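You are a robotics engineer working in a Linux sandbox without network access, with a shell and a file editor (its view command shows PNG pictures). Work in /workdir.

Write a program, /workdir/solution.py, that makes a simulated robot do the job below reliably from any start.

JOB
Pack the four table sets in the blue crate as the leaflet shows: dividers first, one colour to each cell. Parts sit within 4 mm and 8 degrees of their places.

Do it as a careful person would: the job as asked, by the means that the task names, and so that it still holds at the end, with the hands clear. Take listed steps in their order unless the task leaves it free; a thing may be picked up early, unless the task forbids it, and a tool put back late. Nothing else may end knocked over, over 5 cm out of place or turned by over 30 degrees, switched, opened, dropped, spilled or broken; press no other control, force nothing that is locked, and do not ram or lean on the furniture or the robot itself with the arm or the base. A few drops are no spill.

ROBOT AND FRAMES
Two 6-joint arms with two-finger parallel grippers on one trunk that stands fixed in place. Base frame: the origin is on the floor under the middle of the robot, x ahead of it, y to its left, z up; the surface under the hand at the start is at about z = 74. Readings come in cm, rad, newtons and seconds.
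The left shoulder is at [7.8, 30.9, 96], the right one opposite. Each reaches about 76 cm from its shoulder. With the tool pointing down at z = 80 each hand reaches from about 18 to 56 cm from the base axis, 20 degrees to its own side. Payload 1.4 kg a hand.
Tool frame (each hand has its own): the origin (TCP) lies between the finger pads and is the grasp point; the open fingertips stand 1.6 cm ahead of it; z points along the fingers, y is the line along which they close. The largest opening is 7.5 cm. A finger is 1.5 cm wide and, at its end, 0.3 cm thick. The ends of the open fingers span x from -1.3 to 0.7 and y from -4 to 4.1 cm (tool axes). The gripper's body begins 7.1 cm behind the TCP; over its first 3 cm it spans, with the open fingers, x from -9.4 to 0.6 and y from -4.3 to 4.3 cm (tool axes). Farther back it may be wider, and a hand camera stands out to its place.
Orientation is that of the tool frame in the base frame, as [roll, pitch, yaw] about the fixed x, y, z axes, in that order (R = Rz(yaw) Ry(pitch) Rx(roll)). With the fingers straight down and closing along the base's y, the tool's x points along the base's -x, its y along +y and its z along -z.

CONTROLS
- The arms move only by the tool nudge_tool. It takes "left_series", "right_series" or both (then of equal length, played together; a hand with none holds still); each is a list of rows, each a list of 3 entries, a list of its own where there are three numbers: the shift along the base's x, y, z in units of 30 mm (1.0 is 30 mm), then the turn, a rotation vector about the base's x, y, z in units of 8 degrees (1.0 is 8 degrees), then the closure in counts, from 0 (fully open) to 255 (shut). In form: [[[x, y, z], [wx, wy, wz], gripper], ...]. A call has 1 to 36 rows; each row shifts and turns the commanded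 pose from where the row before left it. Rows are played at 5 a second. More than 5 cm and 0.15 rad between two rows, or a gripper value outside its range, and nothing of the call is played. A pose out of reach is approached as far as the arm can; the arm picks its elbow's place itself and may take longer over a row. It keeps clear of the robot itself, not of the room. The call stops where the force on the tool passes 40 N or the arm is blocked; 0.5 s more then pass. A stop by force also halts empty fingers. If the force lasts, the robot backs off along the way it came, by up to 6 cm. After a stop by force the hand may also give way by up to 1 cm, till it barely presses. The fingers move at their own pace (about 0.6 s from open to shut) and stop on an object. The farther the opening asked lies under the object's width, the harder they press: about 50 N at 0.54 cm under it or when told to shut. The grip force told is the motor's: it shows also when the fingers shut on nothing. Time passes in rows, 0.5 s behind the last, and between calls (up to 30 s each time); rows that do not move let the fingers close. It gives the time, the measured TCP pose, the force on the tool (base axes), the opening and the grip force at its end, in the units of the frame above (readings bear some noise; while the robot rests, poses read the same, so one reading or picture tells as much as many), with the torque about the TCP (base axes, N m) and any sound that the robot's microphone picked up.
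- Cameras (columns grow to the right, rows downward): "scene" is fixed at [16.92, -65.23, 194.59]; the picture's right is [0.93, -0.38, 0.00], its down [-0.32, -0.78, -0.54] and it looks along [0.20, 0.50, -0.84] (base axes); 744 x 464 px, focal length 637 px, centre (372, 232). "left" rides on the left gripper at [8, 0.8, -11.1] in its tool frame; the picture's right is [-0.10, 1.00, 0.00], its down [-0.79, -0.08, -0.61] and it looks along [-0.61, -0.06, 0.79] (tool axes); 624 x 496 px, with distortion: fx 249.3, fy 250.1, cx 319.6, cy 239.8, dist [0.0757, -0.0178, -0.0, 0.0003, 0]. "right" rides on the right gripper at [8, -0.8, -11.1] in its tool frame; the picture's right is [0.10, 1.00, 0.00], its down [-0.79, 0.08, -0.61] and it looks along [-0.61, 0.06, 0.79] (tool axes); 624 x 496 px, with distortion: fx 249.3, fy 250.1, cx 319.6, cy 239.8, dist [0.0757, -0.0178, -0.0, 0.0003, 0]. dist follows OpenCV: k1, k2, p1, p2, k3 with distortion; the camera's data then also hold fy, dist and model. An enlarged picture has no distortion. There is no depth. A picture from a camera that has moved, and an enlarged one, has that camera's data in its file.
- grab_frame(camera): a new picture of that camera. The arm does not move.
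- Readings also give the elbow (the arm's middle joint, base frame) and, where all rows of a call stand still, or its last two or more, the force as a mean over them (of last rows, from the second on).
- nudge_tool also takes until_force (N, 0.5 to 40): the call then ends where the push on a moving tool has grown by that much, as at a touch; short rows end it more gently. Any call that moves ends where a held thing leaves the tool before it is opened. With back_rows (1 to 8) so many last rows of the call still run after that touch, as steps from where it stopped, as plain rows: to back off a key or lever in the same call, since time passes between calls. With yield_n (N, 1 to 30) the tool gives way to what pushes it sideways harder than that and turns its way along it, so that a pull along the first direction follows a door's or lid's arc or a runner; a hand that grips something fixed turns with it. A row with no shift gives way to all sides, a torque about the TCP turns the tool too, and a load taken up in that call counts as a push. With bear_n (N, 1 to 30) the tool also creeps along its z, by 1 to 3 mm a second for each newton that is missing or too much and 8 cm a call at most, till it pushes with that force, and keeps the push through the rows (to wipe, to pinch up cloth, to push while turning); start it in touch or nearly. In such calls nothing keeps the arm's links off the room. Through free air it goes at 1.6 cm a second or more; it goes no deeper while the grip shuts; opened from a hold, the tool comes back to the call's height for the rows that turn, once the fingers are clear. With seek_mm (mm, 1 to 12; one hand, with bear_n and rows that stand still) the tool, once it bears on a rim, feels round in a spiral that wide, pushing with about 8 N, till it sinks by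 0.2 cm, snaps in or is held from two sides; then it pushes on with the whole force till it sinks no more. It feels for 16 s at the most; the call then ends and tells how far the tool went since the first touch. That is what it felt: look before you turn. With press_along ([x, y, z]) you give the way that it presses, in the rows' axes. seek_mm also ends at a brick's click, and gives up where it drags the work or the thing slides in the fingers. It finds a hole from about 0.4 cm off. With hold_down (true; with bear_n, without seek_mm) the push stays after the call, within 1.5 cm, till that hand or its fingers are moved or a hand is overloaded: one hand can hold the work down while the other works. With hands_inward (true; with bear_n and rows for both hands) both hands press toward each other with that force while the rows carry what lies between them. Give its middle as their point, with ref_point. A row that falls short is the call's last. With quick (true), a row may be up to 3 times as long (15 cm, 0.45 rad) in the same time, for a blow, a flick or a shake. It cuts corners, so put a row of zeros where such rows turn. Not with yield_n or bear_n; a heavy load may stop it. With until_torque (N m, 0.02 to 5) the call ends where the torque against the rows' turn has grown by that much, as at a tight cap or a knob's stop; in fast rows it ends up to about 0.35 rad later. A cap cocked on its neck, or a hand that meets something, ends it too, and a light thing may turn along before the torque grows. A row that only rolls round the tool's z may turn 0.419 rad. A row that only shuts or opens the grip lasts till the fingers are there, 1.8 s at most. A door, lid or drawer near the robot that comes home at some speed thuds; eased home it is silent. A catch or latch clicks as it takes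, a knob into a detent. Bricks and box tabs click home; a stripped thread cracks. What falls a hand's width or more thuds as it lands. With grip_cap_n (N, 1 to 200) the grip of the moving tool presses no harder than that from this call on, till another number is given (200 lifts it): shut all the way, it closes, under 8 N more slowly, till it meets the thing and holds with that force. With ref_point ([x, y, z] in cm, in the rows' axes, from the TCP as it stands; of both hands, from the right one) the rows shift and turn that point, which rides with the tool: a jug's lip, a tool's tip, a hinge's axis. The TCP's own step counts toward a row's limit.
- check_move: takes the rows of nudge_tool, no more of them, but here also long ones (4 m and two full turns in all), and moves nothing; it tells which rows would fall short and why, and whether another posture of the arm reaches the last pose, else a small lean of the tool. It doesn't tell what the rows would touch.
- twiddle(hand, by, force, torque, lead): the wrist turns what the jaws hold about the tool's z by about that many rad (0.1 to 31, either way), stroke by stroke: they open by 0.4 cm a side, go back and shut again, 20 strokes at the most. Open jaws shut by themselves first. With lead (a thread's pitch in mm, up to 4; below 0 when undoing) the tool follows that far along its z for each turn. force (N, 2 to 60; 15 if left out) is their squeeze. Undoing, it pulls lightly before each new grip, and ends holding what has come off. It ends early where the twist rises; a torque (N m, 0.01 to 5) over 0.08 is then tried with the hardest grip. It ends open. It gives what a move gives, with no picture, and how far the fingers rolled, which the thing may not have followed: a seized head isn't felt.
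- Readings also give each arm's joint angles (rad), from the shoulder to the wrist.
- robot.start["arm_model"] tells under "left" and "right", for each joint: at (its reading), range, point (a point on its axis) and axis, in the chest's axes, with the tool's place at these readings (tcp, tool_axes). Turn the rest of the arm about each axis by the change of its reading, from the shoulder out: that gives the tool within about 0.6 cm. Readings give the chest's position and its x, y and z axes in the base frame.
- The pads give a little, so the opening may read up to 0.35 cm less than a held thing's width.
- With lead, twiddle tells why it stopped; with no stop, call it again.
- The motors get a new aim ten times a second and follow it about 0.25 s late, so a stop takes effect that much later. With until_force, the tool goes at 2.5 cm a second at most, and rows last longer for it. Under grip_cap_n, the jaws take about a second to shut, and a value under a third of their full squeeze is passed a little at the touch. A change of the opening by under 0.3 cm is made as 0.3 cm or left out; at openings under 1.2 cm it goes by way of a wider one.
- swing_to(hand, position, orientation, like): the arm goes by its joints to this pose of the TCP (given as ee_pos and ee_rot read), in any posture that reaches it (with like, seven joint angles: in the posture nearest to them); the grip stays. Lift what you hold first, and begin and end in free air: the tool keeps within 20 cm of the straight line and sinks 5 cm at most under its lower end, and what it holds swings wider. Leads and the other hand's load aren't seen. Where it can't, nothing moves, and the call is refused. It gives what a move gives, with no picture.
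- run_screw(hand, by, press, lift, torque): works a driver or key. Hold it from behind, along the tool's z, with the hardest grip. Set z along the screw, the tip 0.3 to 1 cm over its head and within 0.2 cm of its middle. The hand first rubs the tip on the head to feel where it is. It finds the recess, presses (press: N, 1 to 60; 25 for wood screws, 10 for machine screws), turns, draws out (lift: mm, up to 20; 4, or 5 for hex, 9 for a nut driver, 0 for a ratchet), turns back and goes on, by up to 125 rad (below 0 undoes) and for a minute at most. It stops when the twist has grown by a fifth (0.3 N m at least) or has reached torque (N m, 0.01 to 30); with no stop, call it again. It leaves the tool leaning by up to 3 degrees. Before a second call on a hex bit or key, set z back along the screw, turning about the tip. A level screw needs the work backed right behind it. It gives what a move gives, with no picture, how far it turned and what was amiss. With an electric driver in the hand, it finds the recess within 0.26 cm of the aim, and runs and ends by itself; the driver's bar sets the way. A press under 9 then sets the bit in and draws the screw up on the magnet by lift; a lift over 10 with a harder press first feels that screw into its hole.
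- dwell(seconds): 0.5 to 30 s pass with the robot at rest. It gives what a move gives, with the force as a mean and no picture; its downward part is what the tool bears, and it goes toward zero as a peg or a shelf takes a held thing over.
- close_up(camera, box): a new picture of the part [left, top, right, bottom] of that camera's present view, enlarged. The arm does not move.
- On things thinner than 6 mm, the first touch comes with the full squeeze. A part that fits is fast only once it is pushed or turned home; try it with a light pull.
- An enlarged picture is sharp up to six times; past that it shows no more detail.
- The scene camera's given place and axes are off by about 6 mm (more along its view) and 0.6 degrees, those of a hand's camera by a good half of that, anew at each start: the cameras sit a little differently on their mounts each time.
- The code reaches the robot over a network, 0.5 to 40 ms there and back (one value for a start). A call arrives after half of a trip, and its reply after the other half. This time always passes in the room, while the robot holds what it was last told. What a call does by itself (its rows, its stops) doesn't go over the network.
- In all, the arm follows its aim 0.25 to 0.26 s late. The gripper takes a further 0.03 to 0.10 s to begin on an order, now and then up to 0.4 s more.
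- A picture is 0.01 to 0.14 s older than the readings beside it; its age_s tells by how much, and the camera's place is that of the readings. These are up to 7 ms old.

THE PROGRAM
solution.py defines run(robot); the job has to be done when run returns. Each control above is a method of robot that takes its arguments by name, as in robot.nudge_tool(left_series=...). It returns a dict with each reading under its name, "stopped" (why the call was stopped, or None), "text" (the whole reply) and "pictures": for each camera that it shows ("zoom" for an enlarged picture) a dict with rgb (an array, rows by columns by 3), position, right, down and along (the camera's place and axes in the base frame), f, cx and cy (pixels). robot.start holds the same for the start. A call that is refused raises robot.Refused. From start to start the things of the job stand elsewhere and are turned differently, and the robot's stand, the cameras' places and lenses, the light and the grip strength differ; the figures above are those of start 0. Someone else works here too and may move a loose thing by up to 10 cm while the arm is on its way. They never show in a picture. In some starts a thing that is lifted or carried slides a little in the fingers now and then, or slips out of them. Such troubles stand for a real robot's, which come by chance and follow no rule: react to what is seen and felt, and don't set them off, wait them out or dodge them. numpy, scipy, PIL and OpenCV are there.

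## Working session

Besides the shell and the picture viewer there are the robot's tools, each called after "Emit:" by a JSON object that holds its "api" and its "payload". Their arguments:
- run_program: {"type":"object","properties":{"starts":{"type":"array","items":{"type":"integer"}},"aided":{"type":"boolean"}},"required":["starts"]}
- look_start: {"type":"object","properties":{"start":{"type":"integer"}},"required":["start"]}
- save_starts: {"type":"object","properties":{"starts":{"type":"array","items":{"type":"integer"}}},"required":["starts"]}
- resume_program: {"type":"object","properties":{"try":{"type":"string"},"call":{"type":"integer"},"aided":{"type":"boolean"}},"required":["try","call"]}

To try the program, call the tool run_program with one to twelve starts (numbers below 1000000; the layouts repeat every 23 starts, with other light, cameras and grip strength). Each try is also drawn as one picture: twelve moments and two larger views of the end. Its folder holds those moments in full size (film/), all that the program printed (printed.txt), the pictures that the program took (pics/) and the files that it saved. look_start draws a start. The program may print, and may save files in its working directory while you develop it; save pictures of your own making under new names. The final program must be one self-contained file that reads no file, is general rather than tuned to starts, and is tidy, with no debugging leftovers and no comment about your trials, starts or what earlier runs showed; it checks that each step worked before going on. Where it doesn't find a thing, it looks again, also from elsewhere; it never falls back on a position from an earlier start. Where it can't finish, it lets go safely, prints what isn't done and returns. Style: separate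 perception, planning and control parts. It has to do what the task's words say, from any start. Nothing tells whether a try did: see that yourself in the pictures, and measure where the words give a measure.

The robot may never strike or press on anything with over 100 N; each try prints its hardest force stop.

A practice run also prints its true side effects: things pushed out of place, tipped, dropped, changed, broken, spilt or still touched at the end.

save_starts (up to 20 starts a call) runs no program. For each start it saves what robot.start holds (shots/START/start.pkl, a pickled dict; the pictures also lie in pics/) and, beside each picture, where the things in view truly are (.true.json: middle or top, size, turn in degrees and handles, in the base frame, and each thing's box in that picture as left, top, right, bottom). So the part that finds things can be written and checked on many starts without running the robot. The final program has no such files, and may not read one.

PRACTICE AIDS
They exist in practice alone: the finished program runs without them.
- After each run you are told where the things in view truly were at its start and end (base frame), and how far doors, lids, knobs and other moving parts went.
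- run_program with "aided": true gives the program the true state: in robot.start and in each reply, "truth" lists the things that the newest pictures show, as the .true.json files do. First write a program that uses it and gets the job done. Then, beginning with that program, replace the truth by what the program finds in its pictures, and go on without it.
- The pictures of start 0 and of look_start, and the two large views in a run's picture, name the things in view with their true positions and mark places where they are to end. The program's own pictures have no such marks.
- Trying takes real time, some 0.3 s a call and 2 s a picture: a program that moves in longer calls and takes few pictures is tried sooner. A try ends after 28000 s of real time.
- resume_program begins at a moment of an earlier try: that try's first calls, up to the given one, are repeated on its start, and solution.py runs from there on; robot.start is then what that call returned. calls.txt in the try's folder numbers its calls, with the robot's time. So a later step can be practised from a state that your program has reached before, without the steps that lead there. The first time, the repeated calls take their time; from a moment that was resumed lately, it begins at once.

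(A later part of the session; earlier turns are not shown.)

```bash
cd /workdir; ls -R runs/004_start11; head -c 5000 runs/004_start11/printed.txt; cat runs/004_start11/calls.txt
```

```text
runs/004_start11:
calls.txt
film
film.png
pics
printed.txt
solution.py

runs/004_start11/film:
00_0s.png
01_0s.png
02_0s.png
03_0s.png
04_0s.png
05_0s.png
06_0s.png
07_0s.png
08_0s.png
09_0s.png
10_0s.png
11_0s.png

runs/004_start11/pics:
000_left.json
000_left.png
000_right.json
000_right.png
000_scene.json
000_scene.png
001_zoom.json
001_zoom.png
002_zoom.json
002_zoom.png
003_zoom.json
003_zoom.png
004_zoom.json
004_zoom.png
005_zoom.json
005_zoom.png
006_zoom.json
006_zoom.png
007_zoom.json
007_zoom.png
008_zoom.json
008_zoom.png
009_zoom.json
009_zoom.png
010_zoom.json
010_zoom.png
{'name': 'blue crate', 'centre': [49.5, 27.0, 76.3], 'size': [26.2, 26.2, 4.6], 'yaw': -90.0, 'tilt': 0, 'foot_top_z': [74.0, 78.6]}
{'name': 'yellow divider', 'centre': [61.2, -4.4, 76.5], 'size': [25.4, 0.3, 4.2], 'yaw': -90.0, 'tilt': 0, 'foot_top_z': [74.4, 78.6]}
{'name': 'red divider', 'centre': [64.5, -4.4, 76.5], 'size': [25.4, 0.3, 4.2], 'yaw': -90.0, 'tilt': 0, 'foot_top_z': [74.4, 78.6]}
{'name': 'white side dish', 'centre': [39.7, 64.2, 75.6], 'size': [10.4, 10.4, 2.4], 'yaw': -90.0, 'tilt': 0, 'foot_top_z': [74.4, 76.8]}
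{'name': 'white soup bowl', 'centre': [39.2, 5.3, 76.7], 'size': [9.0, 9.0, 4.7], 'yaw': -90.0, 'tilt': 0, 'foot_top_z': [74.4, 79.1]}
{'name': 'white tasting cup', 'centre': [62.5, 68.5, 77.2], 'size': [5.8, 5.8, 5.6], 'yaw': -90.0, 'tilt': 0, 'foot_top_z': [74.4, 80.0]}
{'name': 'white soup spoon', 'centre': [37.6, -17.0, 80.7], 'size': [3.8, 1.1, 12.6], 'yaw': -90.0, 'tilt': 2, 'foot_top_z': [74.4, 87.0]}
{'name': 'green side dish', 'centre': [39.7, 50.7, 75.6], 'size': [10.4, 10.4, 2.4], 'yaw': -90.0, 'tilt': 0, 'foot_top_z': [74.4, 76.8]}
{'name': 'green soup bowl', 'centre': [39.1, -6.5, 76.7], 'size': [9.0, 9.0, 4.7], 'yaw': -90.0, 'tilt': 0, 'foot_top_z': [74.4, 79.1]}
{'name': 'green tasting cup', 'centre': [62.5, 60.7, 77.2], 'size': [5.8, 5.8, 5.6], 'yaw': -90.0, 'tilt': 0, 'foot_top_z': [74.4, 80.0]}
{'name': 'green soup spoon', 'centre': [43.2, -17.0, 80.7], 'size': [3.8, 1.1, 12.6], 'yaw': -90.0, 'tilt': 2, 'foot_top_z': [74.4, 87.0]}
{'name': 'white side dish', 'centre': [52.2, 64.2, 75.6], 'size': [10.4, 10.4, 2.4], 'yaw': -90.0, 'tilt': 0, 'foot_top_z': [74.4, 76.8]}
{'name': 'white soup bowl', 'centre': [51.3, -6.6, 76.7], 'size': [9.0, 9.0, 4.7], 'yaw': -90.0, 'tilt': 0, 'foot_top_z': [74.4, 79.1]}
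{'name': 'white tasting cup', 'centre': [62.5, 45.1, 77.2], 'size': [5.8, 5.8, 5.6], 'yaw': -90.0, 'tilt': 0, 'foot_top_z': [74.4, 80.0]}
{'name': 'white soup spoon', 'centre': [48.8, -17.1, 80.7], 'size': [3.8, 1.1, 12.6], 'yaw': -90.0, 'tilt': 2, 'foot_top_z': [74.4, 87.0]}
{'name': 'green side dish', 'centre': [52.2, 50.7, 75.6], 'size': [10.4, 10.4, 2.4], 'yaw': -90.0, 'tilt': 0, 'foot_top_z': [74.4, 76.8]}
1.78 times; it has an f, cx and cy of its own dict_keys(['zoom']) {'position': array([ 10.54, -43.15, 175.37]), 'right': array([ 0.8644, -0.5028,  0.    ]), 'down': array([-0.4041, -0.6948, -0.5949]), 'along': array([ 0.2991,  0.5142, -0.8038]), 'f': 1137.5, 'cx': 125.7, 'cy': 414.0, 'age_s': 0.027, 'rgb': (464, 744, 3)}
4.64 times; it has an f, cx and cy of its own dict_keys(['zoom']) {'position': array([ 10.54, -43.15, 175.37]), 'right': array([ 0.8644, -0.5028,  0.    ]), 'down': array([-0.4041, -0.6948, -0.5949]), 'along': array([ 0.2991,  0.5142, -0.8038]), 'f': 2957.6, 'cx': -221.9, 'cy': 1030.1, 'age_s': 0.034, 'rgb': (464, 744, 3)}
4.64 times; it has an f, cx and cy of its own dict_keys(['zoom']) {'position': array([ 10.54, -43.15, 175.37]), 'right': array([ 0.8644, -0.5028,  0.    ]), 'down': array([-0.4041, -0.6948, -0.5949]), 'along': array([ 0.2991,  0.5142, -0.8038]), 'f': 2957.6, 'cx': -500.3, 'cy': 798.1, 'age_s': 0.03, 'rgb': (464, 744, 3)}
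4.64 times; it has an f, cx and cy of its own dict_keys(['zoom']) {'position': array([ 10.54, -43.15, 175.37]), 'right': array([ 0.8644, -0.5028,  0.    ]), 'down': array([-0.4041, -0.6948, -0.5949]), 'along': array([ 0.2991,  0.5142, -0.8038]), 'f': 2957.6, 'cx': -82.7, 'cy': 751.7, 'age_s': 0.037, 'rgb': (464, 744, 3)}
4.64 times; it has an f, cx and cy of its own dict_keys(['zoom']) {'position': array([ 10.54, -43.15, 175.37]), 'right': array([ 0.8644, -0.5028,  0.    ]), 'down': array([-0.4041, -0.6948, -0.5949]), 'along': array([ 0.2991,  0.5142, -0.8038]), 'f': 2957.6, 'cx': -268.3, 'cy': 426.9, 'age_s': 0.043, 'rgb': (464, 744, 3)}
3.09 times; it has an f, cx and cy of its own dict_keys(['zoom']) {'position': array([ 10.54, -43.15, 175.37]), 'right': array([ 0.8644, -0.5028,  0.    ]), 'down': array([-0.4041, -0.6948, -0.5949]), 'along': array([ 0.2991,  0.5142, -0.8038]), 'f': 1971.7, 'cx': 393.7, 'cy': 284.6, 'age_s': 0.016, 'rgb': (464, 744, 3)}
5.80 times; it has an f, cx and cy of its own dict_keys(['zoom']) {'position': array([ 10.54, -43.15, 175.37]), 'right': array([ 0.8644, -0.5028,  0.    ]), 'down': array([-0.4041, -0.6948, -0.5949]), 'along': array([ 0.2991,  0.5142, -0.8038]), 'f': 3697.0, 'cx': 673.6, 'cy': 533.6, 'age_s': 0.023, 'rgb': (464, 744, 3)}
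5.80 times; it has an f, cx and cy of its own dict_keys(['zoom']) {'position': array([ 10.54, -43.15, 175.37]), 'right': array([ 0.8644, -0.5028,  0.    ]), 'down': array([-0.4041, -0.6948, -0.5949]), 'along': array([ 0.2991,  0.5142, -0.8038]), 'f': 3697.0, 'cx': 151.6, 'cy': 127.6, 'age_s': 0.03, 'rgb': (464, 744, 3)}
3.87 times; it has an f, cx and cy of its own dict_keys(['zoom']) {'position': array([ 10.54, -43.15, 175.37]), 'right': array([ 0.8644, -0.5028,  0.    ]), 'down': array([-0.4041, -0.6948, -0.5949]), 'along': array([ 0.291 0.0 s close_up
2 0.1 s close_up
3 0.1 s close_up
4 0.1 s close_up
5 0.2 s close_up
6 0.2 s close_up
7 0.3 s close_up
8 0.3 s close_up
9 0.3 s close_up
10 0.4 s close_up
```

View /workdir/runs/004_start11/film.png

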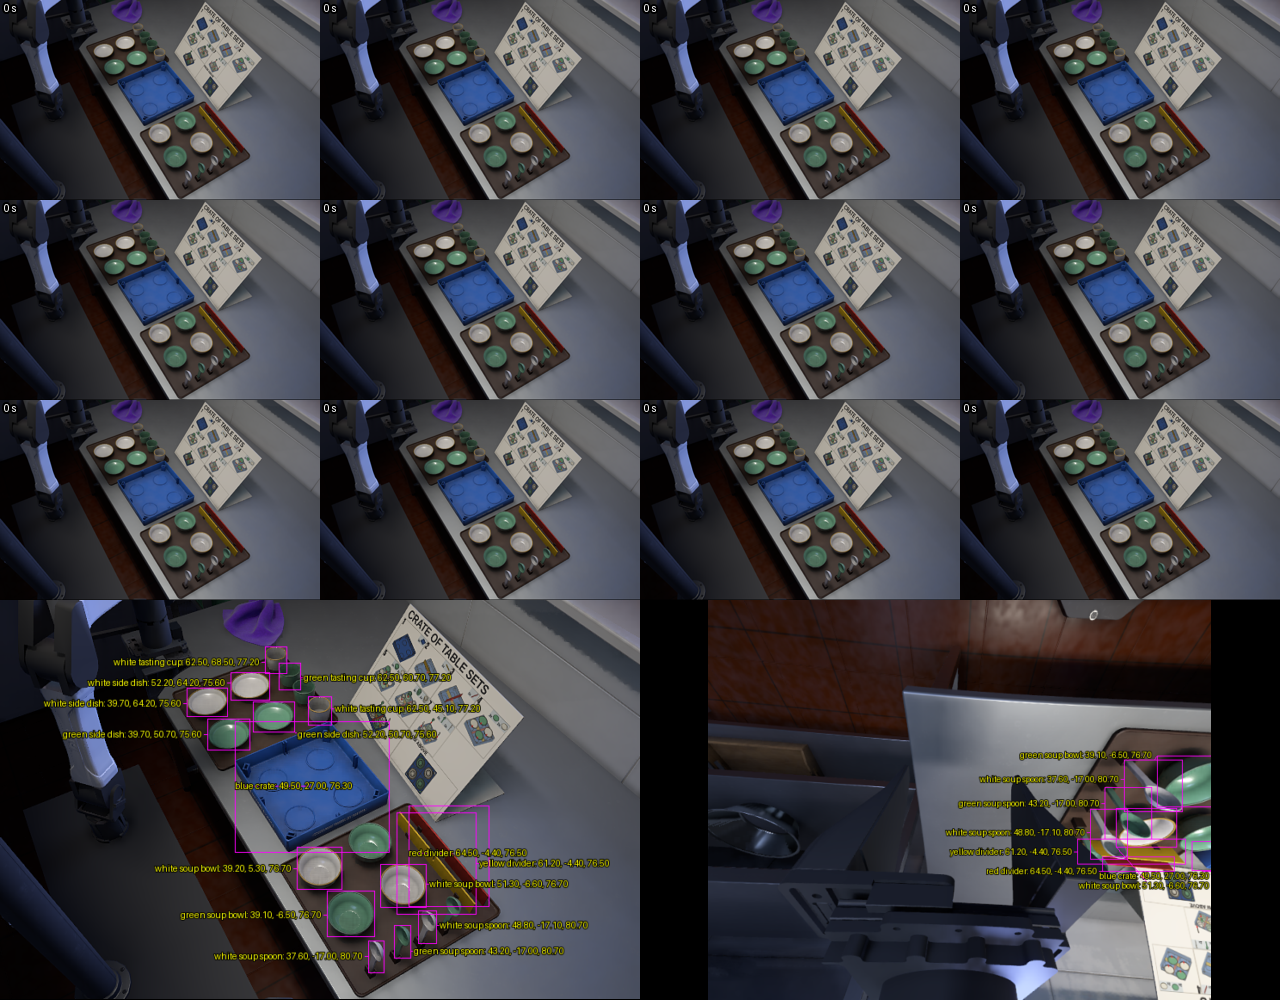

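```bash
cd /workdir; cat > dev/tile.py <<'E'
import sys,cv2,numpy as np
out=sys.argv[1]; nc=int(sys.argv[2]); sc=float(sys.argv[3])
ims=[cv2.imread(f) for f in sys.argv[4:]]
H=max(i.shape[0] for i in ims);W=max(i.shape[1] for i in ims)
o=[]
for f,i in zip(sys.argv[4:],ims):
    c=np.zeros((H,W,3),np.uint8);c[:i.shape[0],:i.shape[1]]=i
    if sc!=1:c=cv2.resize(c,None,fx=sc,fy=sc,interpolation=cv2.INTER_AREA if sc<1 else cv2.INTER_CUBIC)
    cv2.putText(c,f.split('/')[-1][:-4],(3,14),0,0.45,(0,255,255),1)
    o.append(c)
while len(o)%nc:o.append(np.zeros_like(o[0]))
cv2.imwrite(out,np.vstack([np.hstack(o[i:i+nc]) for i in range(0,len(o),nc)]))
E
P=runs/004_start11/pics; python3 dev/tile.py dev/a.png 2 1 $P/002_zoom.png $P/003_zoom.png $P/004_zoom.png $P/005_zoom.png;  python3 dev/tile.py dev/b.png 2 1 $P/006_zoom.png $P/007_zoom.png $P/008_zoom.png $P/009_zoom.png $P/010_zoom.png
```

```text
(no output)
```

View /workdir/dev/a.png

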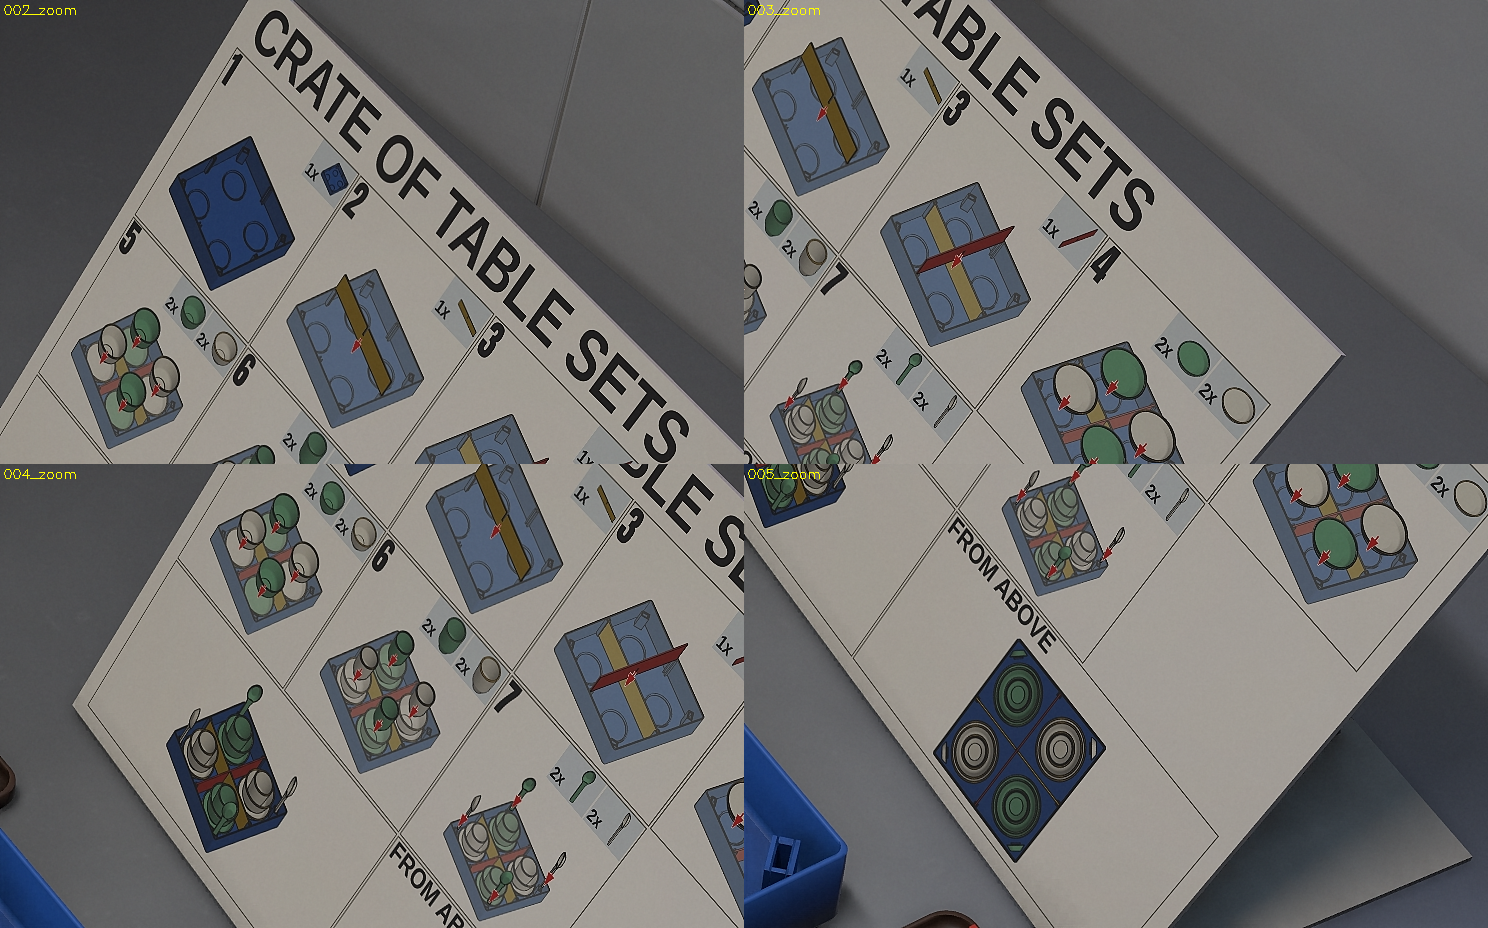

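View /workdir/dev/b.png

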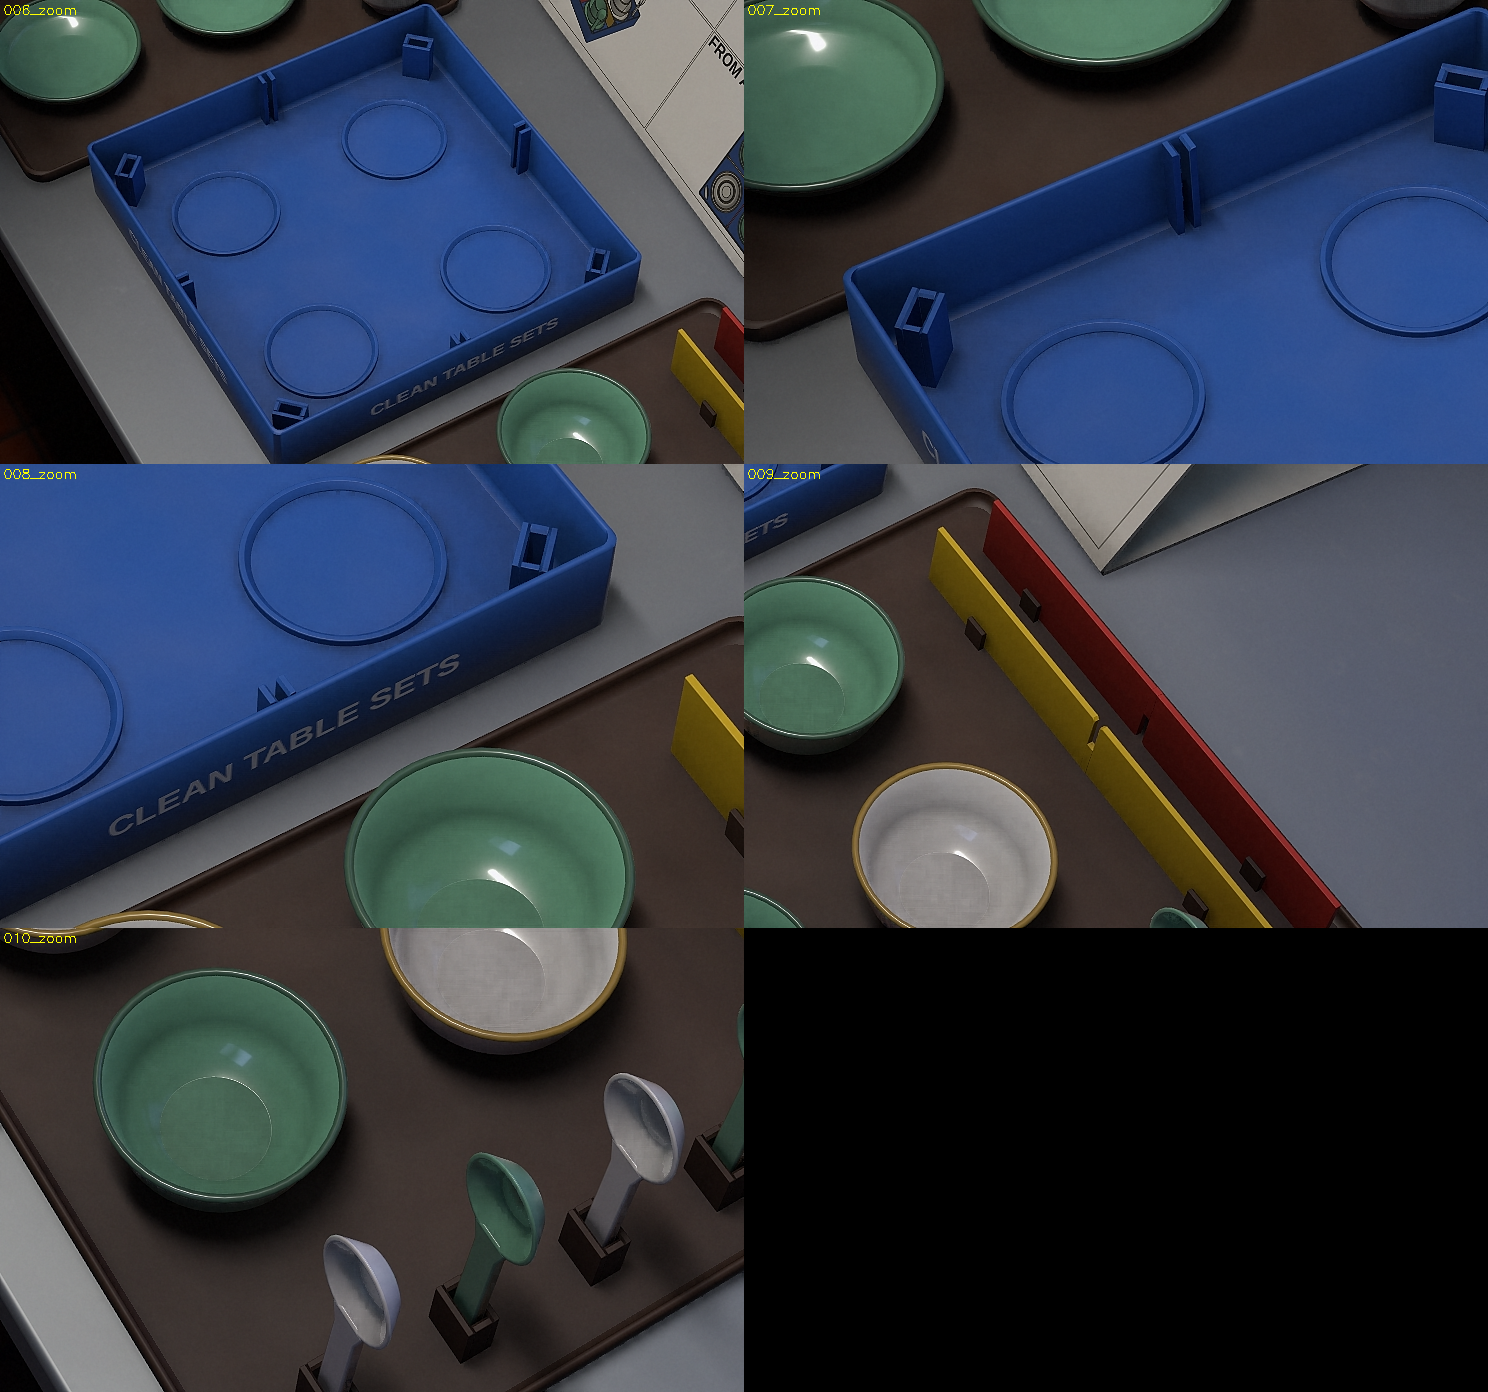

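```bash
cd /workdir; cat > solution.py <<'E'
import numpy as np
def run(robot):
    for y in range(0,240,75):
        for x in (395,510):
            robot.close_up(camera='scene',box=[x,y,x+124,y+77.33])
E
```

```text
(no output)
```

Emit:
{"api": "run_program", "payload": {"starts": [11], "aided": true}}

```text
start 11: the program ran to its end; ended at 0 s after 8 calls; force stops 0; side effects: none; picture: runs/005_start11/film.png
truly, at the start (base frame, cm): blue crate middle [49.5, 27.0, 76.3], turned -90.0 degrees; yellow divider middle [61.2, -4.4, 76.5], turned -90.0 degrees; red divider middle [64.5, -4.4, 76.5], turned -90.0 degrees; white side dish middle [39.7, 64.2, 75.6], turned -90.0 degrees; white soup bowl middle [39.2, 5.3, 76.7], turned -90.0 degrees; white tasting cup middle [62.5, 68.5, 77.2], turned -90.0 degrees; white soup spoon middle [37.6, -17.0, 80.7], turned -90.0 degrees; green side dish middle [39.7, 50.7, 75.6], turned -90.0 degrees; green soup bowl middle [39.1, -6.5, 76.7], turned -90.0 degrees; green tasting cup middle [62.5, 60.7, 77.2], turned -90.0 degrees; green soup spoon middle [43.2, -17.0, 80.7], turned -90.0 degrees; white side dish middle [52.2, 64.2, 75.6], turned -90.0 degrees; white soup bowl middle [51.3, -6.6, 76.7], turned -90.0 degrees; white tasting cup middle [62.5, 45.1, 77.2], turned -90.0 degrees; white soup spoon middle [48.8, -17.1, 80.7], turned -90.0 degrees; green side dish middle [52.2, 50.7, 75.6], turned -90.0 degrees
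truly, at the end (base frame, cm): blue crate middle [49.5, 27.0, 76.3], turned -90.0 degrees; yellow divider middle [61.2, -4.4, 76.5], turned -90.0 degrees; red divider middle [64.5, -4.4, 76.5], turned -90.0 degrees; white side dish middle [39.7, 64.2, 75.6], turned -90.0 degrees; white soup bowl middle [39.2, 5.3, 76.7], turned -90.0 degrees; white tasting cup middle [62.5, 68.5, 77.2], turned -90.0 degrees; white soup spoon middle [37.6, -17.0, 80.7], turned -90.0 degrees; green side dish middle [39.7, 50.7, 75.6], turned -90.0 degrees; green soup bowl middle [39.1, -6.5, 76.7], turned -90.0 degrees; green tasting cup middle [62.5, 60.7, 77.2], turned -90.0 degrees; green soup spoon middle [43.2, -17.0, 80.7], turned -90.0 degrees; white side dish middle [52.2, 64.2, 75.6], turned -90.0 degrees; white soup bowl middle [51.3, -6.6, 76.7], turned -90.0 degrees; white tasting cup middle [62.5, 45.1, 77.2], turned -90.0 degrees; white soup spoon middle [48.8, -17.1, 80.7], turned -90.0 degrees; green side dish middle [52.2, 50.7, 75.6], turned -90.0 degrees
```

```bash
cd /workdir; cat > dev/leaf.py <<'E'
import cv2,json,numpy as np,glob
S=6
big=np.zeros((464*S,744*S,3),np.uint8)
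for f in sorted(glob.glob('runs/005_start11/pics/00[1-8]_zoom.png')):
    j=json.load(open(f[:-3]+'json')); im=cv2.imread(f)
    k=637.4*S/j['f']
    M=np.array([[k,0,372*S-k*j['cx']],[0,k,232*S-k*j['cy']]])
    w=cv2.warpAffine(im,M,(744*S,464*S)); m=cv2.warpAffine(np.full(im.shape[:2],255,np.uint8),M,(744*S,464*S))>250
    big[m]=w[m]
src=np.float32([[477,4],[608.5,137],[516.5,252],[408,162]])*S
W,H=1700,1600
M=cv2.getPerspectiveTransform(src,np.float32([[0,0],[W,0],[W,H],[0,H]]))
o=cv2.warpPerspective(big,M,(W,H),flags=cv2.INTER_CUBIC)
cv2.imwrite('dev/a.png',np.clip(o*1.5,0,255).astype(np.uint8))
E
python3 dev/leaf.py
```

```text
(no output)
```

View /workdir/dev/a.png

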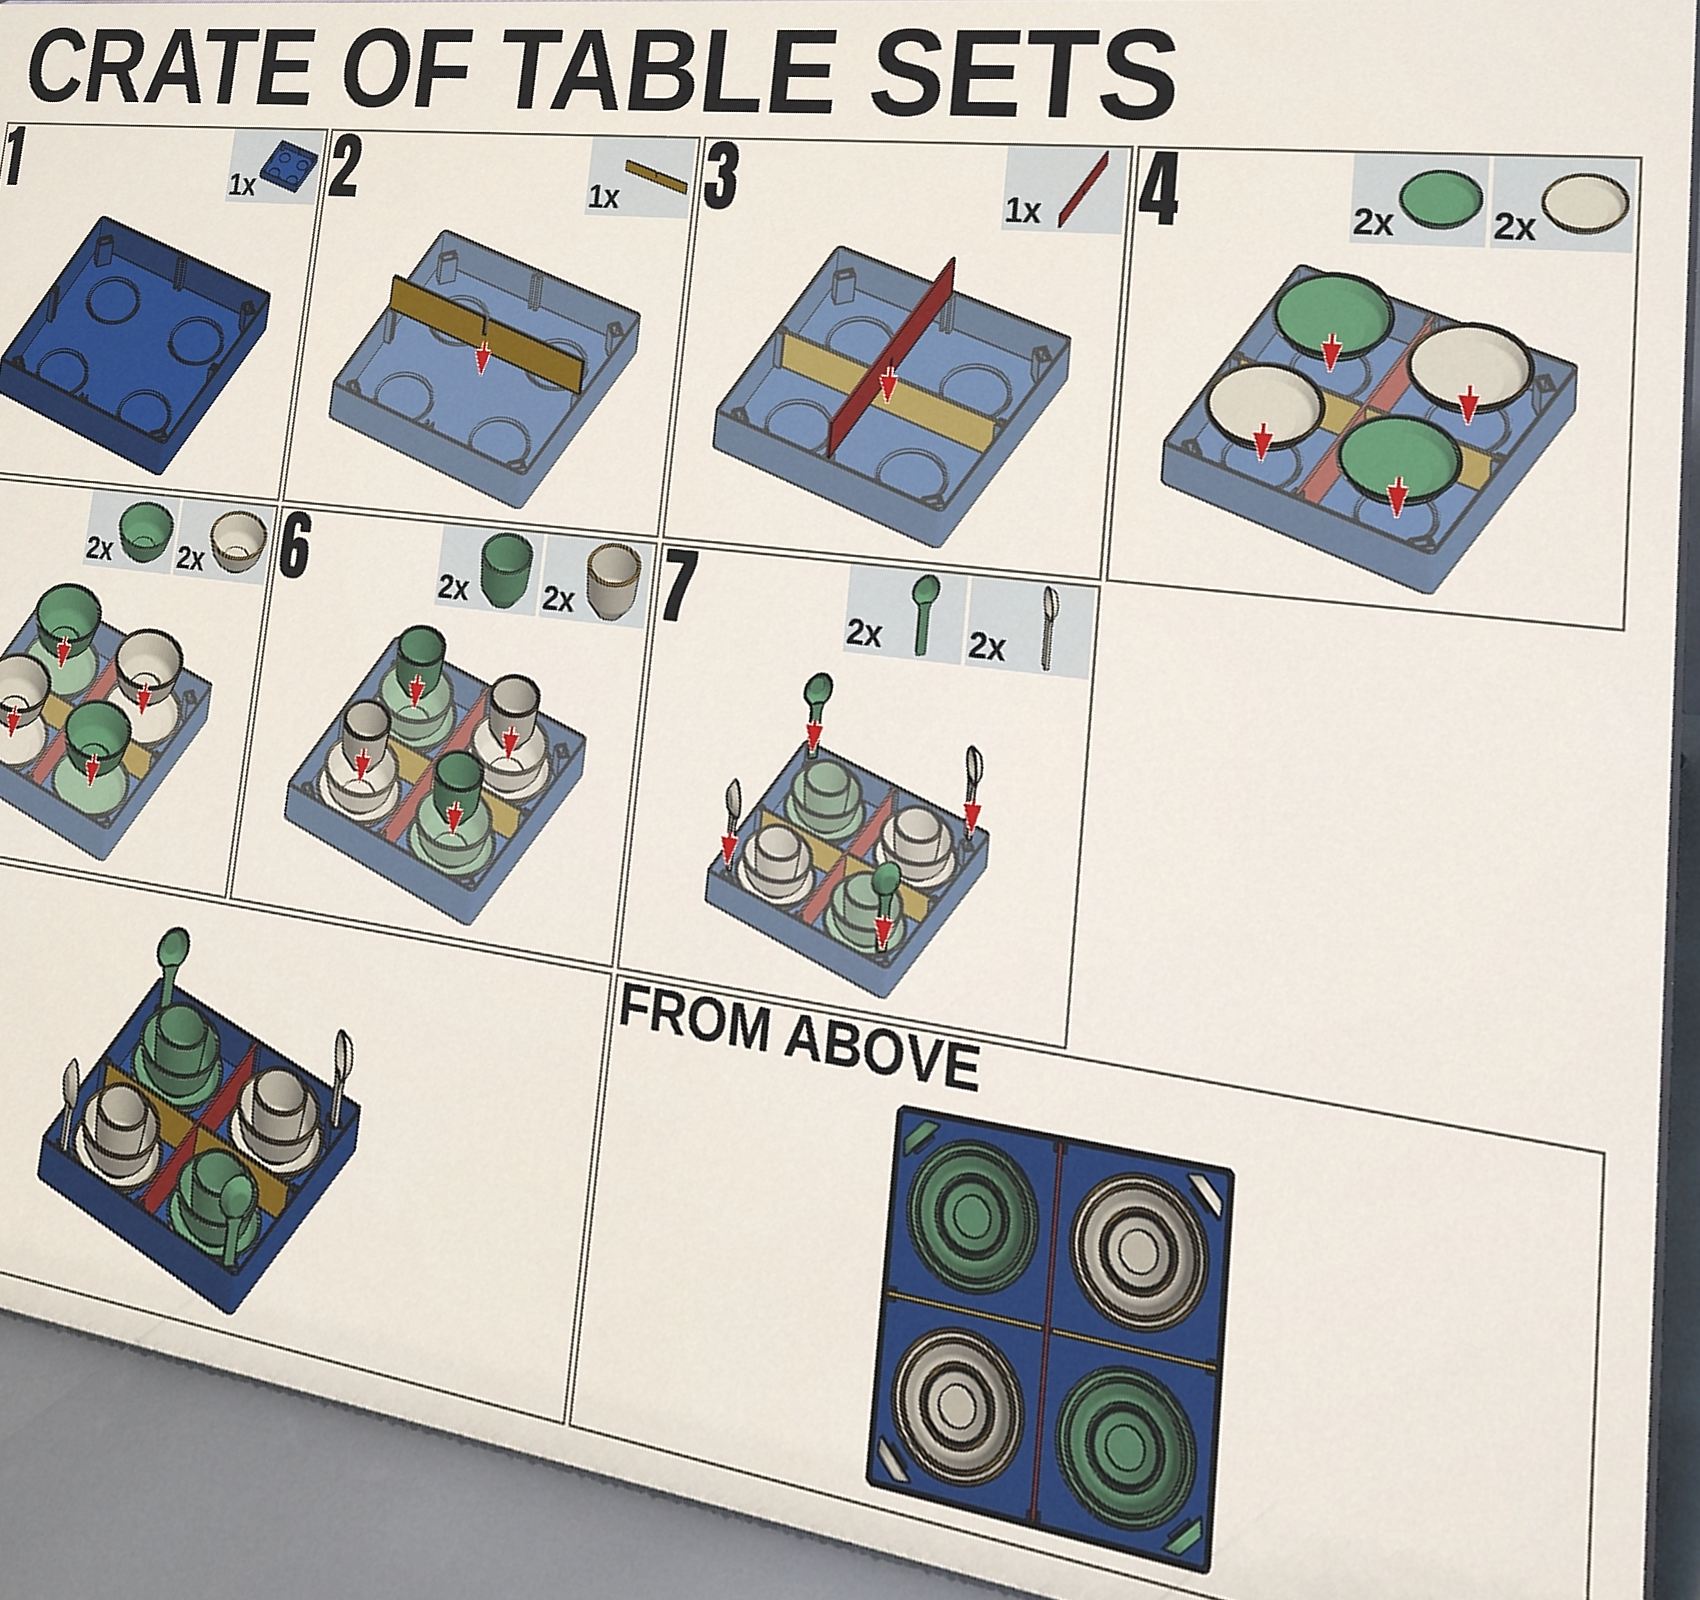

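```bash
cd /workdir; python3 -c "
import cv2,numpy as np
a=cv2.imread('dev/a.png')
x=cv2.resize(a[1090:1590,850:1250],None,fx=2,fy=2,interpolation=cv2.INTER_CUBIC)
y=cv2.resize(a[900:1400,0:400],None,fx=2,fy=2,interpolation=cv2.INTER_CUBIC)
cv2.imwrite('dev/b.png',np.hstack([x,y]))"; cp dev/a.png dev/leaflet.png
```

```text
(no output)
```

View /workdir/dev/b.png

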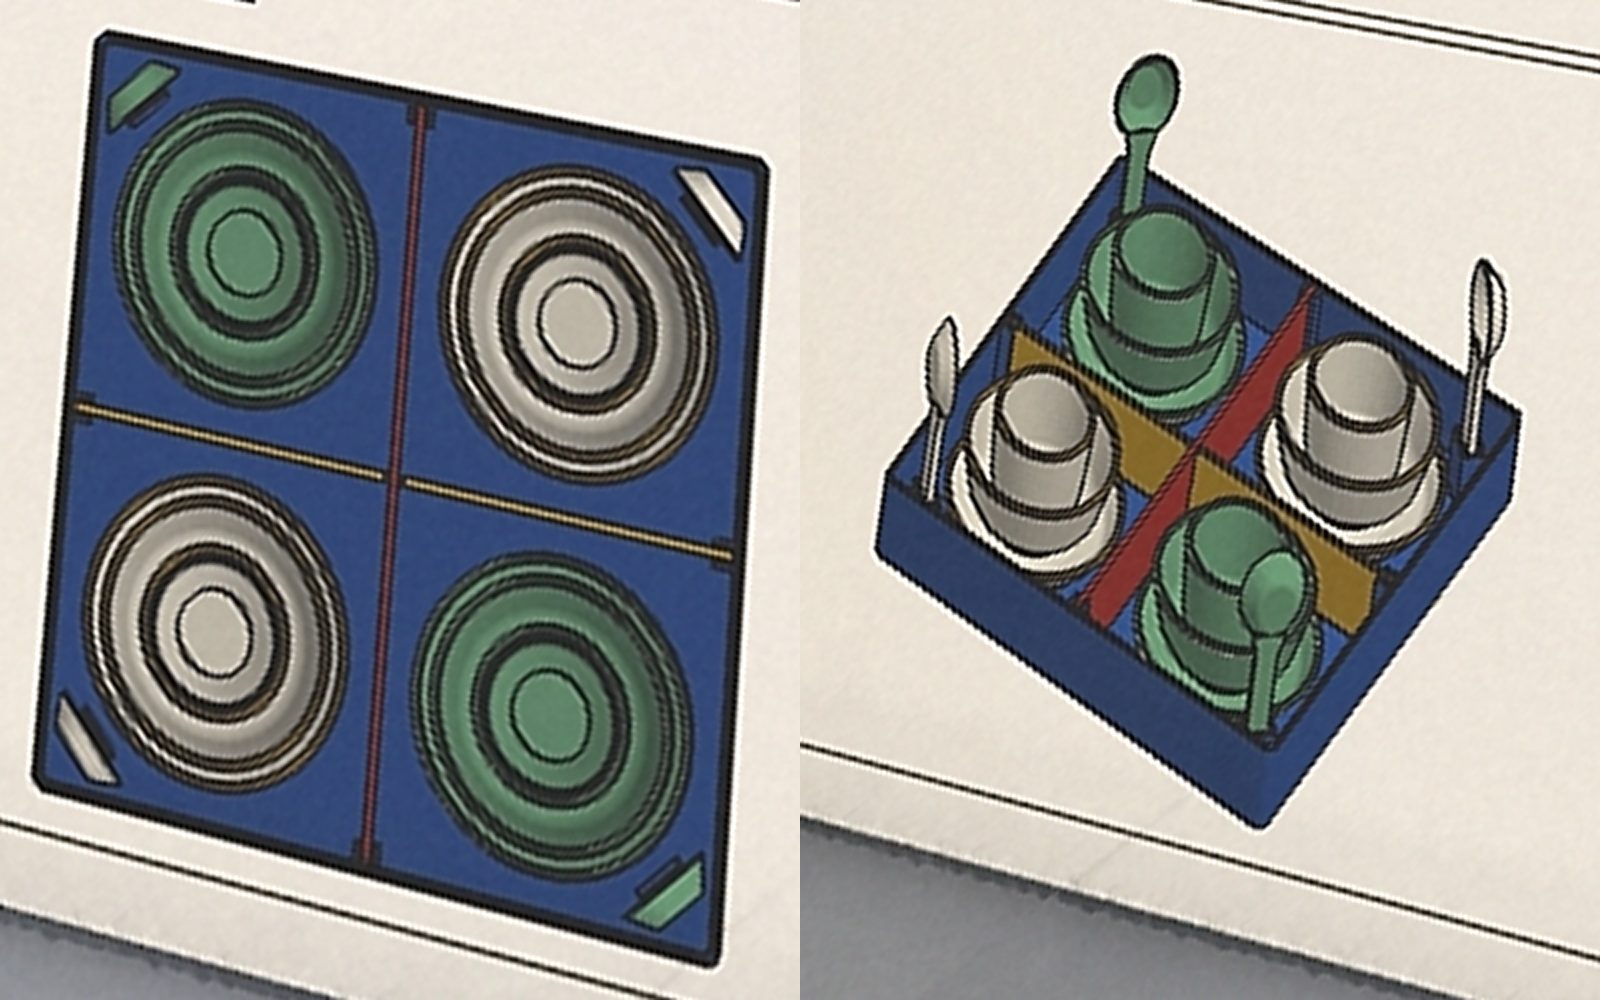

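```bash
cd /workdir; pip list 2>/dev/null | head -40; cat > dev/k0.py <<'E'
import pickle,numpy as np
from scipy.spatial.transform import Rotation as Ro
np.set_printoptions(precision=3,suppress=True,linewidth=150)
def zero(m,q):
    P=np.array(m['point']);A=np.array(m['axis']);t=np.array(m['tcp']);R=np.array(m['tool_axes']).T
    for j in range(7):
        if j==2: continue
        a=A[j]/np.linalg.norm(A[j])
        r=Ro.from_rotvec(a*(q[j]-m['at'][j])).as_matrix()
        P[j+1:]=(P[j+1:]-P[j])@r.T+P[j];A[j+1:]=A[j+1:]@r.T;t=r@(t-P[j])+P[j];R=r@R
    return P,A,t,R
for s in (0,1,7):
    d=pickle.load(open(f'shots/{s}/start.pkl','rb'))
    for h in ('left','right'):
        m=d['arm_model'][h]
        P,A,t,R=zero(m,[0,0,0,np.pi/2,0,np.pi/2,0])
        print(s,h);print(np.hstack([P,A])) if s<2 else 0;print(t,R.ravel())
E
python3 dev/k0.py
```

```text
0 left
[[ 6.    30.    -4.09   0.     0.    -1.   ]
 [ 7.995 29.997  0.    -0.     1.     0.   ]
 [ 7.995 29.997  0.     0.     0.     0.   ]
 [ 7.998 30.    26.401 -0.     1.     0.   ]
 [32.499 29.993 32.401 -0.     1.     0.   ]
 [39.903 30.005 36.357 -0.    -0.     1.   ]
 [43.43  30.005 32.408 -1.    -0.    -0.   ]]
[56.53  29.999 28.005] [ 0. -0.  1.  0.  1.  0. -1.  0.  0.]
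0 right
[[  6.    -30.     -4.09    0.      0.      1.   ]
 [  8.003 -29.994   0.      0.      1.      0.   ]
 [  8.003 -29.994   0.      0.      0.      0.   ]
 [  7.997 -29.997  26.397   0.      1.      0.   ]
 [ 32.503 -29.998  32.401   0.      1.      0.   ]
 [ 39.899 -30.     36.351  -0.      0.     -1.   ]
 [ 43.433 -30.005  32.398   1.     -0.     -0.   ]]
[ 56.534 -30.001  27.999] [-0.  0.  1. -0.  1. -0. -1. -0. -0.]
1 left
[[ 6.    30.    -4.09   0.     0.    -1.   ]
 [ 8.002 29.992  0.     0.     1.     0.   ]
 [ 8.002 29.992  0.     0.     0.     0.   ]
 [ 7.997 29.998 26.4    0.     1.     0.   ]
 [32.499 30.001 32.396  0.     1.    -0.   ]
 [39.897 29.998 36.345 -0.     0.     1.   ]
 [43.429 30.    32.4   -1.     0.    -0.   ]]
[56.521 29.996 27.998] [ 0.  0.  1. -0.  1. -0. -1. -0.  0.]
1 right
[[  6.    -30.     -4.09    0.      0.      1.   ]
 [  7.995 -29.997   0.      0.      1.      0.   ]
 [  7.995 -29.997   0.      0.      0.      0.   ]
 [  8.005 -30.001  26.397   0.      1.      0.   ]
 [ 32.5   -29.997  32.404   0.      1.      0.   ]
 [ 39.899 -30.003  36.351   0.     -0.     -1.   ]
 [ 43.432 -29.996  32.403   1.      0.      0.   ]]
[ 56.536 -29.996  28.002] [ 0. -0.  1. -0.  1.  0. -1. -0.  0.]
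7 left
[56.534 30.003 27.995] [-0. -0.  1. -0.  1.  0. -1. -0. -0.]
7 right
[ 56.527 -30.004  28.007] [ 0.  0.  1.  0.  1. -0. -1.  0.  0.]
```

```bash
cd /workdir; cat > dev/lib0.py <<'E'
import time, pickle
import numpy as np
from scipy.spatial.transform import Rotation as Ro
np.set_printoptions(precision=3,suppress=True,linewidth=170)
DOWN=np.diag([-1.,1,-1])
def rz(d): return Ro.from_euler('z',d,degrees=True).as_matrix()
def ry(d): return Ro.from_euler('y',d,degrees=True).as_matrix()
def rx(d): return Ro.from_euler('x',d,degrees=True).as_matrix()
def proj(p,P):
    d=np.array(P)-p['position']
    z=d@p['along']
    return np.array([p['cx']+p['f']*(d@p['right'])/z,p['cy']+p['f']*(d@p['down'])/z])
class Bot:
    def __init__(s,robot):
        s.r=robot; s.last=robot.start; s.log=[]
        s.cmd={h:s.pose(h) for h in ('left','right')}
        s.g={'left':0,'right':0}
        s.scene=robot.start['pictures'].get('scene')
    def pose(s,h):
        return np.array(s.last[h+'_ee_pos']),Ro.from_euler('xyz',s.last[h+'_ee_rot']).as_matrix()
    def call(s,name,**k):
        t=time.time(); r=getattr(s.r,name)(**k); dt=time.time()-t
        if 'left_ee_pos' in r: s.last=r
        e={a:b for a,b in r.items() if a!='pictures'}
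        e['pictures']={c:{a:b for a,b in p.items() if a!='rgb'} for c,p in r.get('pictures',{}).items()}
        s.log.append((name,k,e,dt,dict(s.cmd)))
        return r
    def save(s): pickle.dump(s.log,open('log.pkl','wb'))
    def move(s,h,p=None,R=None,g=None,step=3.,hold=0,**k):
        p0,R0=s.cmd[h]
        p=p0 if p is None else np.array(p,float); R=R0 if R is None else R
        if g is not None: s.g[h]=g
        w=Ro.from_matrix(R@R0.T).as_rotvec()
        n=int(max(1,np.ceil(np.linalg.norm(p-p0)/step),np.ceil(np.linalg.norm(w)/0.13)))
        rows=[[((p-p0)/n/3).tolist(),(w/n/np.radians(8)).tolist(),s.g[h]]]*n+[[[0,0,0],[0,0,0],s.g[h]]]*hold
        s.cmd[h]=(p,R)
        for i in range(0,len(rows),36):
            r=s.call('nudge_tool',**{h+'_series':rows[i:i+36]},**k)
        q,Q=s.pose(h)
        print(len(s.log),h,'cmd',p,'err',q-p,np.degrees(Ro.from_matrix(Q@R.T).as_rotvec()),'F',r[h+'_force'],'gap',r[h+'_finger_gap'],r[h+'_finger_force'],r['stopped'],'t',r['time'],'rt %.2f'%s.log[-1][3],list(r['pictures']))
        return r
    def zoom(s,P,half):
        c=proj(s.scene,P); z=(np.array(P)-s.scene['position'])@s.scene['along']
        hh=max(half*s.scene['f']/z,38.7); hw=hh*744/464
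        c=np.clip(c,[hw,hh],[744-hw,464-hh])
        return s.call('close_up',camera='scene',box=[c[0]-hw,c[1]-hh,c[0]+hw,c[1]+hh])
E
cat dev/lib0.py > solution.py; cat >> solution.py <<'E'
def run(robot):
    b=Bot(robot)
    r=b.move('left',[45,27,96],DOWN); print(r['text'])
    b.move('left'); b.move('left',hold=5)
    for i in range(6): b.move('left',b.cmd['left'][0]+[0.1,0,0])
    for i in range(8): b.move('left',b.cmd['left'][0]-[0.1,0,0])
    for i in range(8): b.move('left',b.cmd['left'][0]+[0,0.1,0])
    for i in range(8): b.move('left',b.cmd['left'][0]+[0,0,0.1])
    r=b.call('grab_frame',camera='left'); print(r['text'],r.keys(),b.log[-1][3])
    r=b.call('close_up',camera='left',box=[0,0,624,496]); print(r['text'],b.log[-1][2]['pictures'],b.log[-1][3])
    r=b.call('close_up',camera='left',box=[160,60,480,314]); print(r['text'],b.log[-1][2]['pictures'],b.log[-1][3])
    r=b.call('check_move',left_series=[[[10,0,0],[0,0,0],0]]); print(r)
    r=b.call('dwell',seconds=0.5); print(r['text'])
    b.save()
E
```

```text
(no output)
```

Emit:
{"api": "run_program", "payload": {"starts": [11], "aided": true}}

```text
start 11: the program ran to its end; ended at 29 s after 38 calls; force stops 0; side effects: none; picture: runs/006_start11/film.png
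truly, at the start (base frame, cm): blue crate middle [49.5, 27.0, 76.3], turned -90.0 degrees; yellow divider middle [61.2, -4.4, 76.5], turned -90.0 degrees; red divider middle [64.5, -4.4, 76.5], turned -90.0 degrees; white side dish middle [39.7, 64.2, 75.6], turned -90.0 degrees; white soup bowl middle [39.2, 5.3, 76.7], turned -90.0 degrees; white tasting cup middle [62.5, 68.5, 77.2], turned -90.0 degrees; white soup spoon middle [37.6, -17.0, 80.7], turned -90.0 degrees; green side dish middle [39.7, 50.7, 75.6], turned -90.0 degrees; green soup bowl middle [39.1, -6.5, 76.7], turned -90.0 degrees; green tasting cup middle [62.5, 60.7, 77.2], turned -90.0 degrees; green soup spoon middle [43.2, -17.0, 80.7], turned -90.0 degrees; white side dish middle [52.2, 64.2, 75.6], turned -90.0 degrees; white soup bowl middle [51.3, -6.6, 76.7], turned -90.0 degrees; white tasting cup middle [62.5, 45.1, 77.2], turned -90.0 degrees; white soup spoon middle [48.8, -17.1, 80.7], turned -90.0 degrees; green side dish middle [52.2, 50.7, 75.6], turned -90.0 degrees
truly, at the end (base frame, cm): blue crate middle [49.5, 27.0, 76.3], turned -90.0 degrees; yellow divider middle [61.2, -4.4, 76.5], turned -90.0 degrees; red divider middle [64.5, -4.4, 76.5], turned -90.0 degrees; white side dish middle [39.7, 64.2, 75.6], turned -90.0 degrees; white soup bowl middle [39.2, 5.3, 76.7], turned -90.0 degrees; white tasting cup middle [62.5, 68.5, 77.2], turned -90.0 degrees; white soup spoon middle [37.6, -17.0, 80.7], turned -90.0 degrees; green side dish middle [39.7, 50.7, 75.6], turned -90.0 degrees; green soup bowl middle [39.1, -6.5, 76.7], turned -90.0 degrees; green tasting cup middle [62.5, 60.7, 77.2], turned -90.0 degrees; green soup spoon middle [43.2, -17.0, 80.7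], turned -90.0 degrees; white side dish middle [52.2, 64.2, 75.6], turned -90.0 degrees; white soup bowl middle [51.3, -6.6, 76.7], turned -90.0 degrees; white tasting cup middle [62.5, 45.1, 77.2], turned -90.0 degrees; white soup spoon middle [48.8, -17.1, 80.7], turned -90.0 degrees; green side dish middle [52.2, 50.7, 75.6], turned -90.0 degrees
4, 2.4], 'yaw': -90.0, 'tilt': 0, 'foot_top_z': [74.4, 76.8]}, {'name': 'white soup bowl', 'centre': [39.2, 5.3, 76.7], 'size': [9.0, 9.0, 4.7], 'yaw': -90.0, 'tilt': 0, 'foot_top_z': [74.4, 79.1]}, {'name': 'white tasting cup', 'centre': [62.5, 68.5, 77.2], 'size': [5.8, 5.8, 5.6], 'yaw': -90.0, 'tilt': 0, 'foot_top_z': [74.4, 80.0]}, {'name': 'white soup spoon', 'centre': [37.6, -17.0, 80.7], 'size': [3.8, 1.1, 12.6], 'yaw': -90.0, 'tilt': 2, 'foot_top_z': [74.4, 87.0]}, {'name': 'green side dish', 'centre': [39.7, 50.7, 75.6], 'size': [10.4, 10.4, 2.4], 'yaw': -90.0, 'tilt': 0, 'foot_top_z': [74.4, 76.8]}, {'name': 'green soup bowl', 'centre': [39.1, -6.5, 76.7], 'size': [9.0, 9.0, 4.7], 'yaw': -90.0, 'tilt': 0, 'foot_top_z': [74.4, 79.1]}, {'name': 'green tasting cup', 'centre': [62.5, 60.7, 77.2], 'size': [5.8, 5.8, 5.6], 'yaw': -90.0, 'tilt': 0, 'foot_top_z': [74.4, 80.0]}, {'name': 'green soup spoon', 'centre': [43.2, -17.0, 80.7], 'size': [3.8, 1.1, 12.6], 'yaw': -90.0, 'tilt': 2, 'foot_top_z': [74.4, 87.0]}, {'name': 'white side dish', 'centre': [52.2, 64.2, 75.6], 'size': [10.4, 10.4, 2.4], 'yaw': -90.0, 'tilt': 0, 'foot_top_z': [74.4, 76.8]}, {'name': 'white soup bowl', 'centre': [51.3, -6.6, 76.7], 'size': [9.0, 9.0, 4.7], 'yaw': -90.0, 'tilt': 0, 'foot_top_z': [74.4, 79.1]}, {'name': 'white tasting cup', 'centre': [62.5, 45.1, 77.2], 'size': [5.8, 5.8, 5.6], 'yaw': -90.0, 'tilt': 0, 'foot_top_z': [74.4, 80.0]},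 {'name': 'white soup spoon', 'centre': [48.8, -17.1, 80.7], 'size': [3.8, 1.1, 12.6], 'yaw': -90.0, 'tilt': 2, 'foot_top_z': [74.4, 87.0]}, {'name': 'green side dish', 'centre': [52.2, 50.7, 75.6], 'size': [10.4, 10.4, 2.4], 'yaw': -90.0, 'tilt': 0, 'foot_top_z': [74.4, 76.8]}], 'pictures': {}}
time: 28.6
left_ee_pos: [45.8, 27.44, 95.53]
left_ee_rot: [-3.133, 0.02, -3.14]
left_force: [-0.9, -0.1, -3.7]
left_mean force: [-0.58, -0.52, -3.71]
left_moment: [-0.08, -0.35, 0.02]
left_finger_gap: 7.49
left_finger_force: 0.1
left_joint angles: [0.054, 0.689, 0.0, 0.991, 1.442, 1.564, 0.056]
left_elbow: [24.8, 28.99, 116.4]
right_ee_pos: [28.86, -42.5, 95.7]
right_ee_rot: [-3.14, -0.019, 3.135]
right_force: [-0.6, -0.7, 0.0]
right_mean force: [-0.09, -0.25, 0.1]
right_moment: [0.02, 0.02, 0.02]
right_finger_gap: 7.49
right_finger_force: 0.1
right_joint angles: [-0.426, 0.126, 0.0, 1.787, 1.246, 1.58, -0.419]
right_elbow: [10.81, -32.19, 122.21]
chest position: [-0.0, 0.02, 95.99]
chest axes: [[1.0, 0.0, 0.0], [0.0, 1.0, 0.0], [0.0, 0.0, 1.0]]
```

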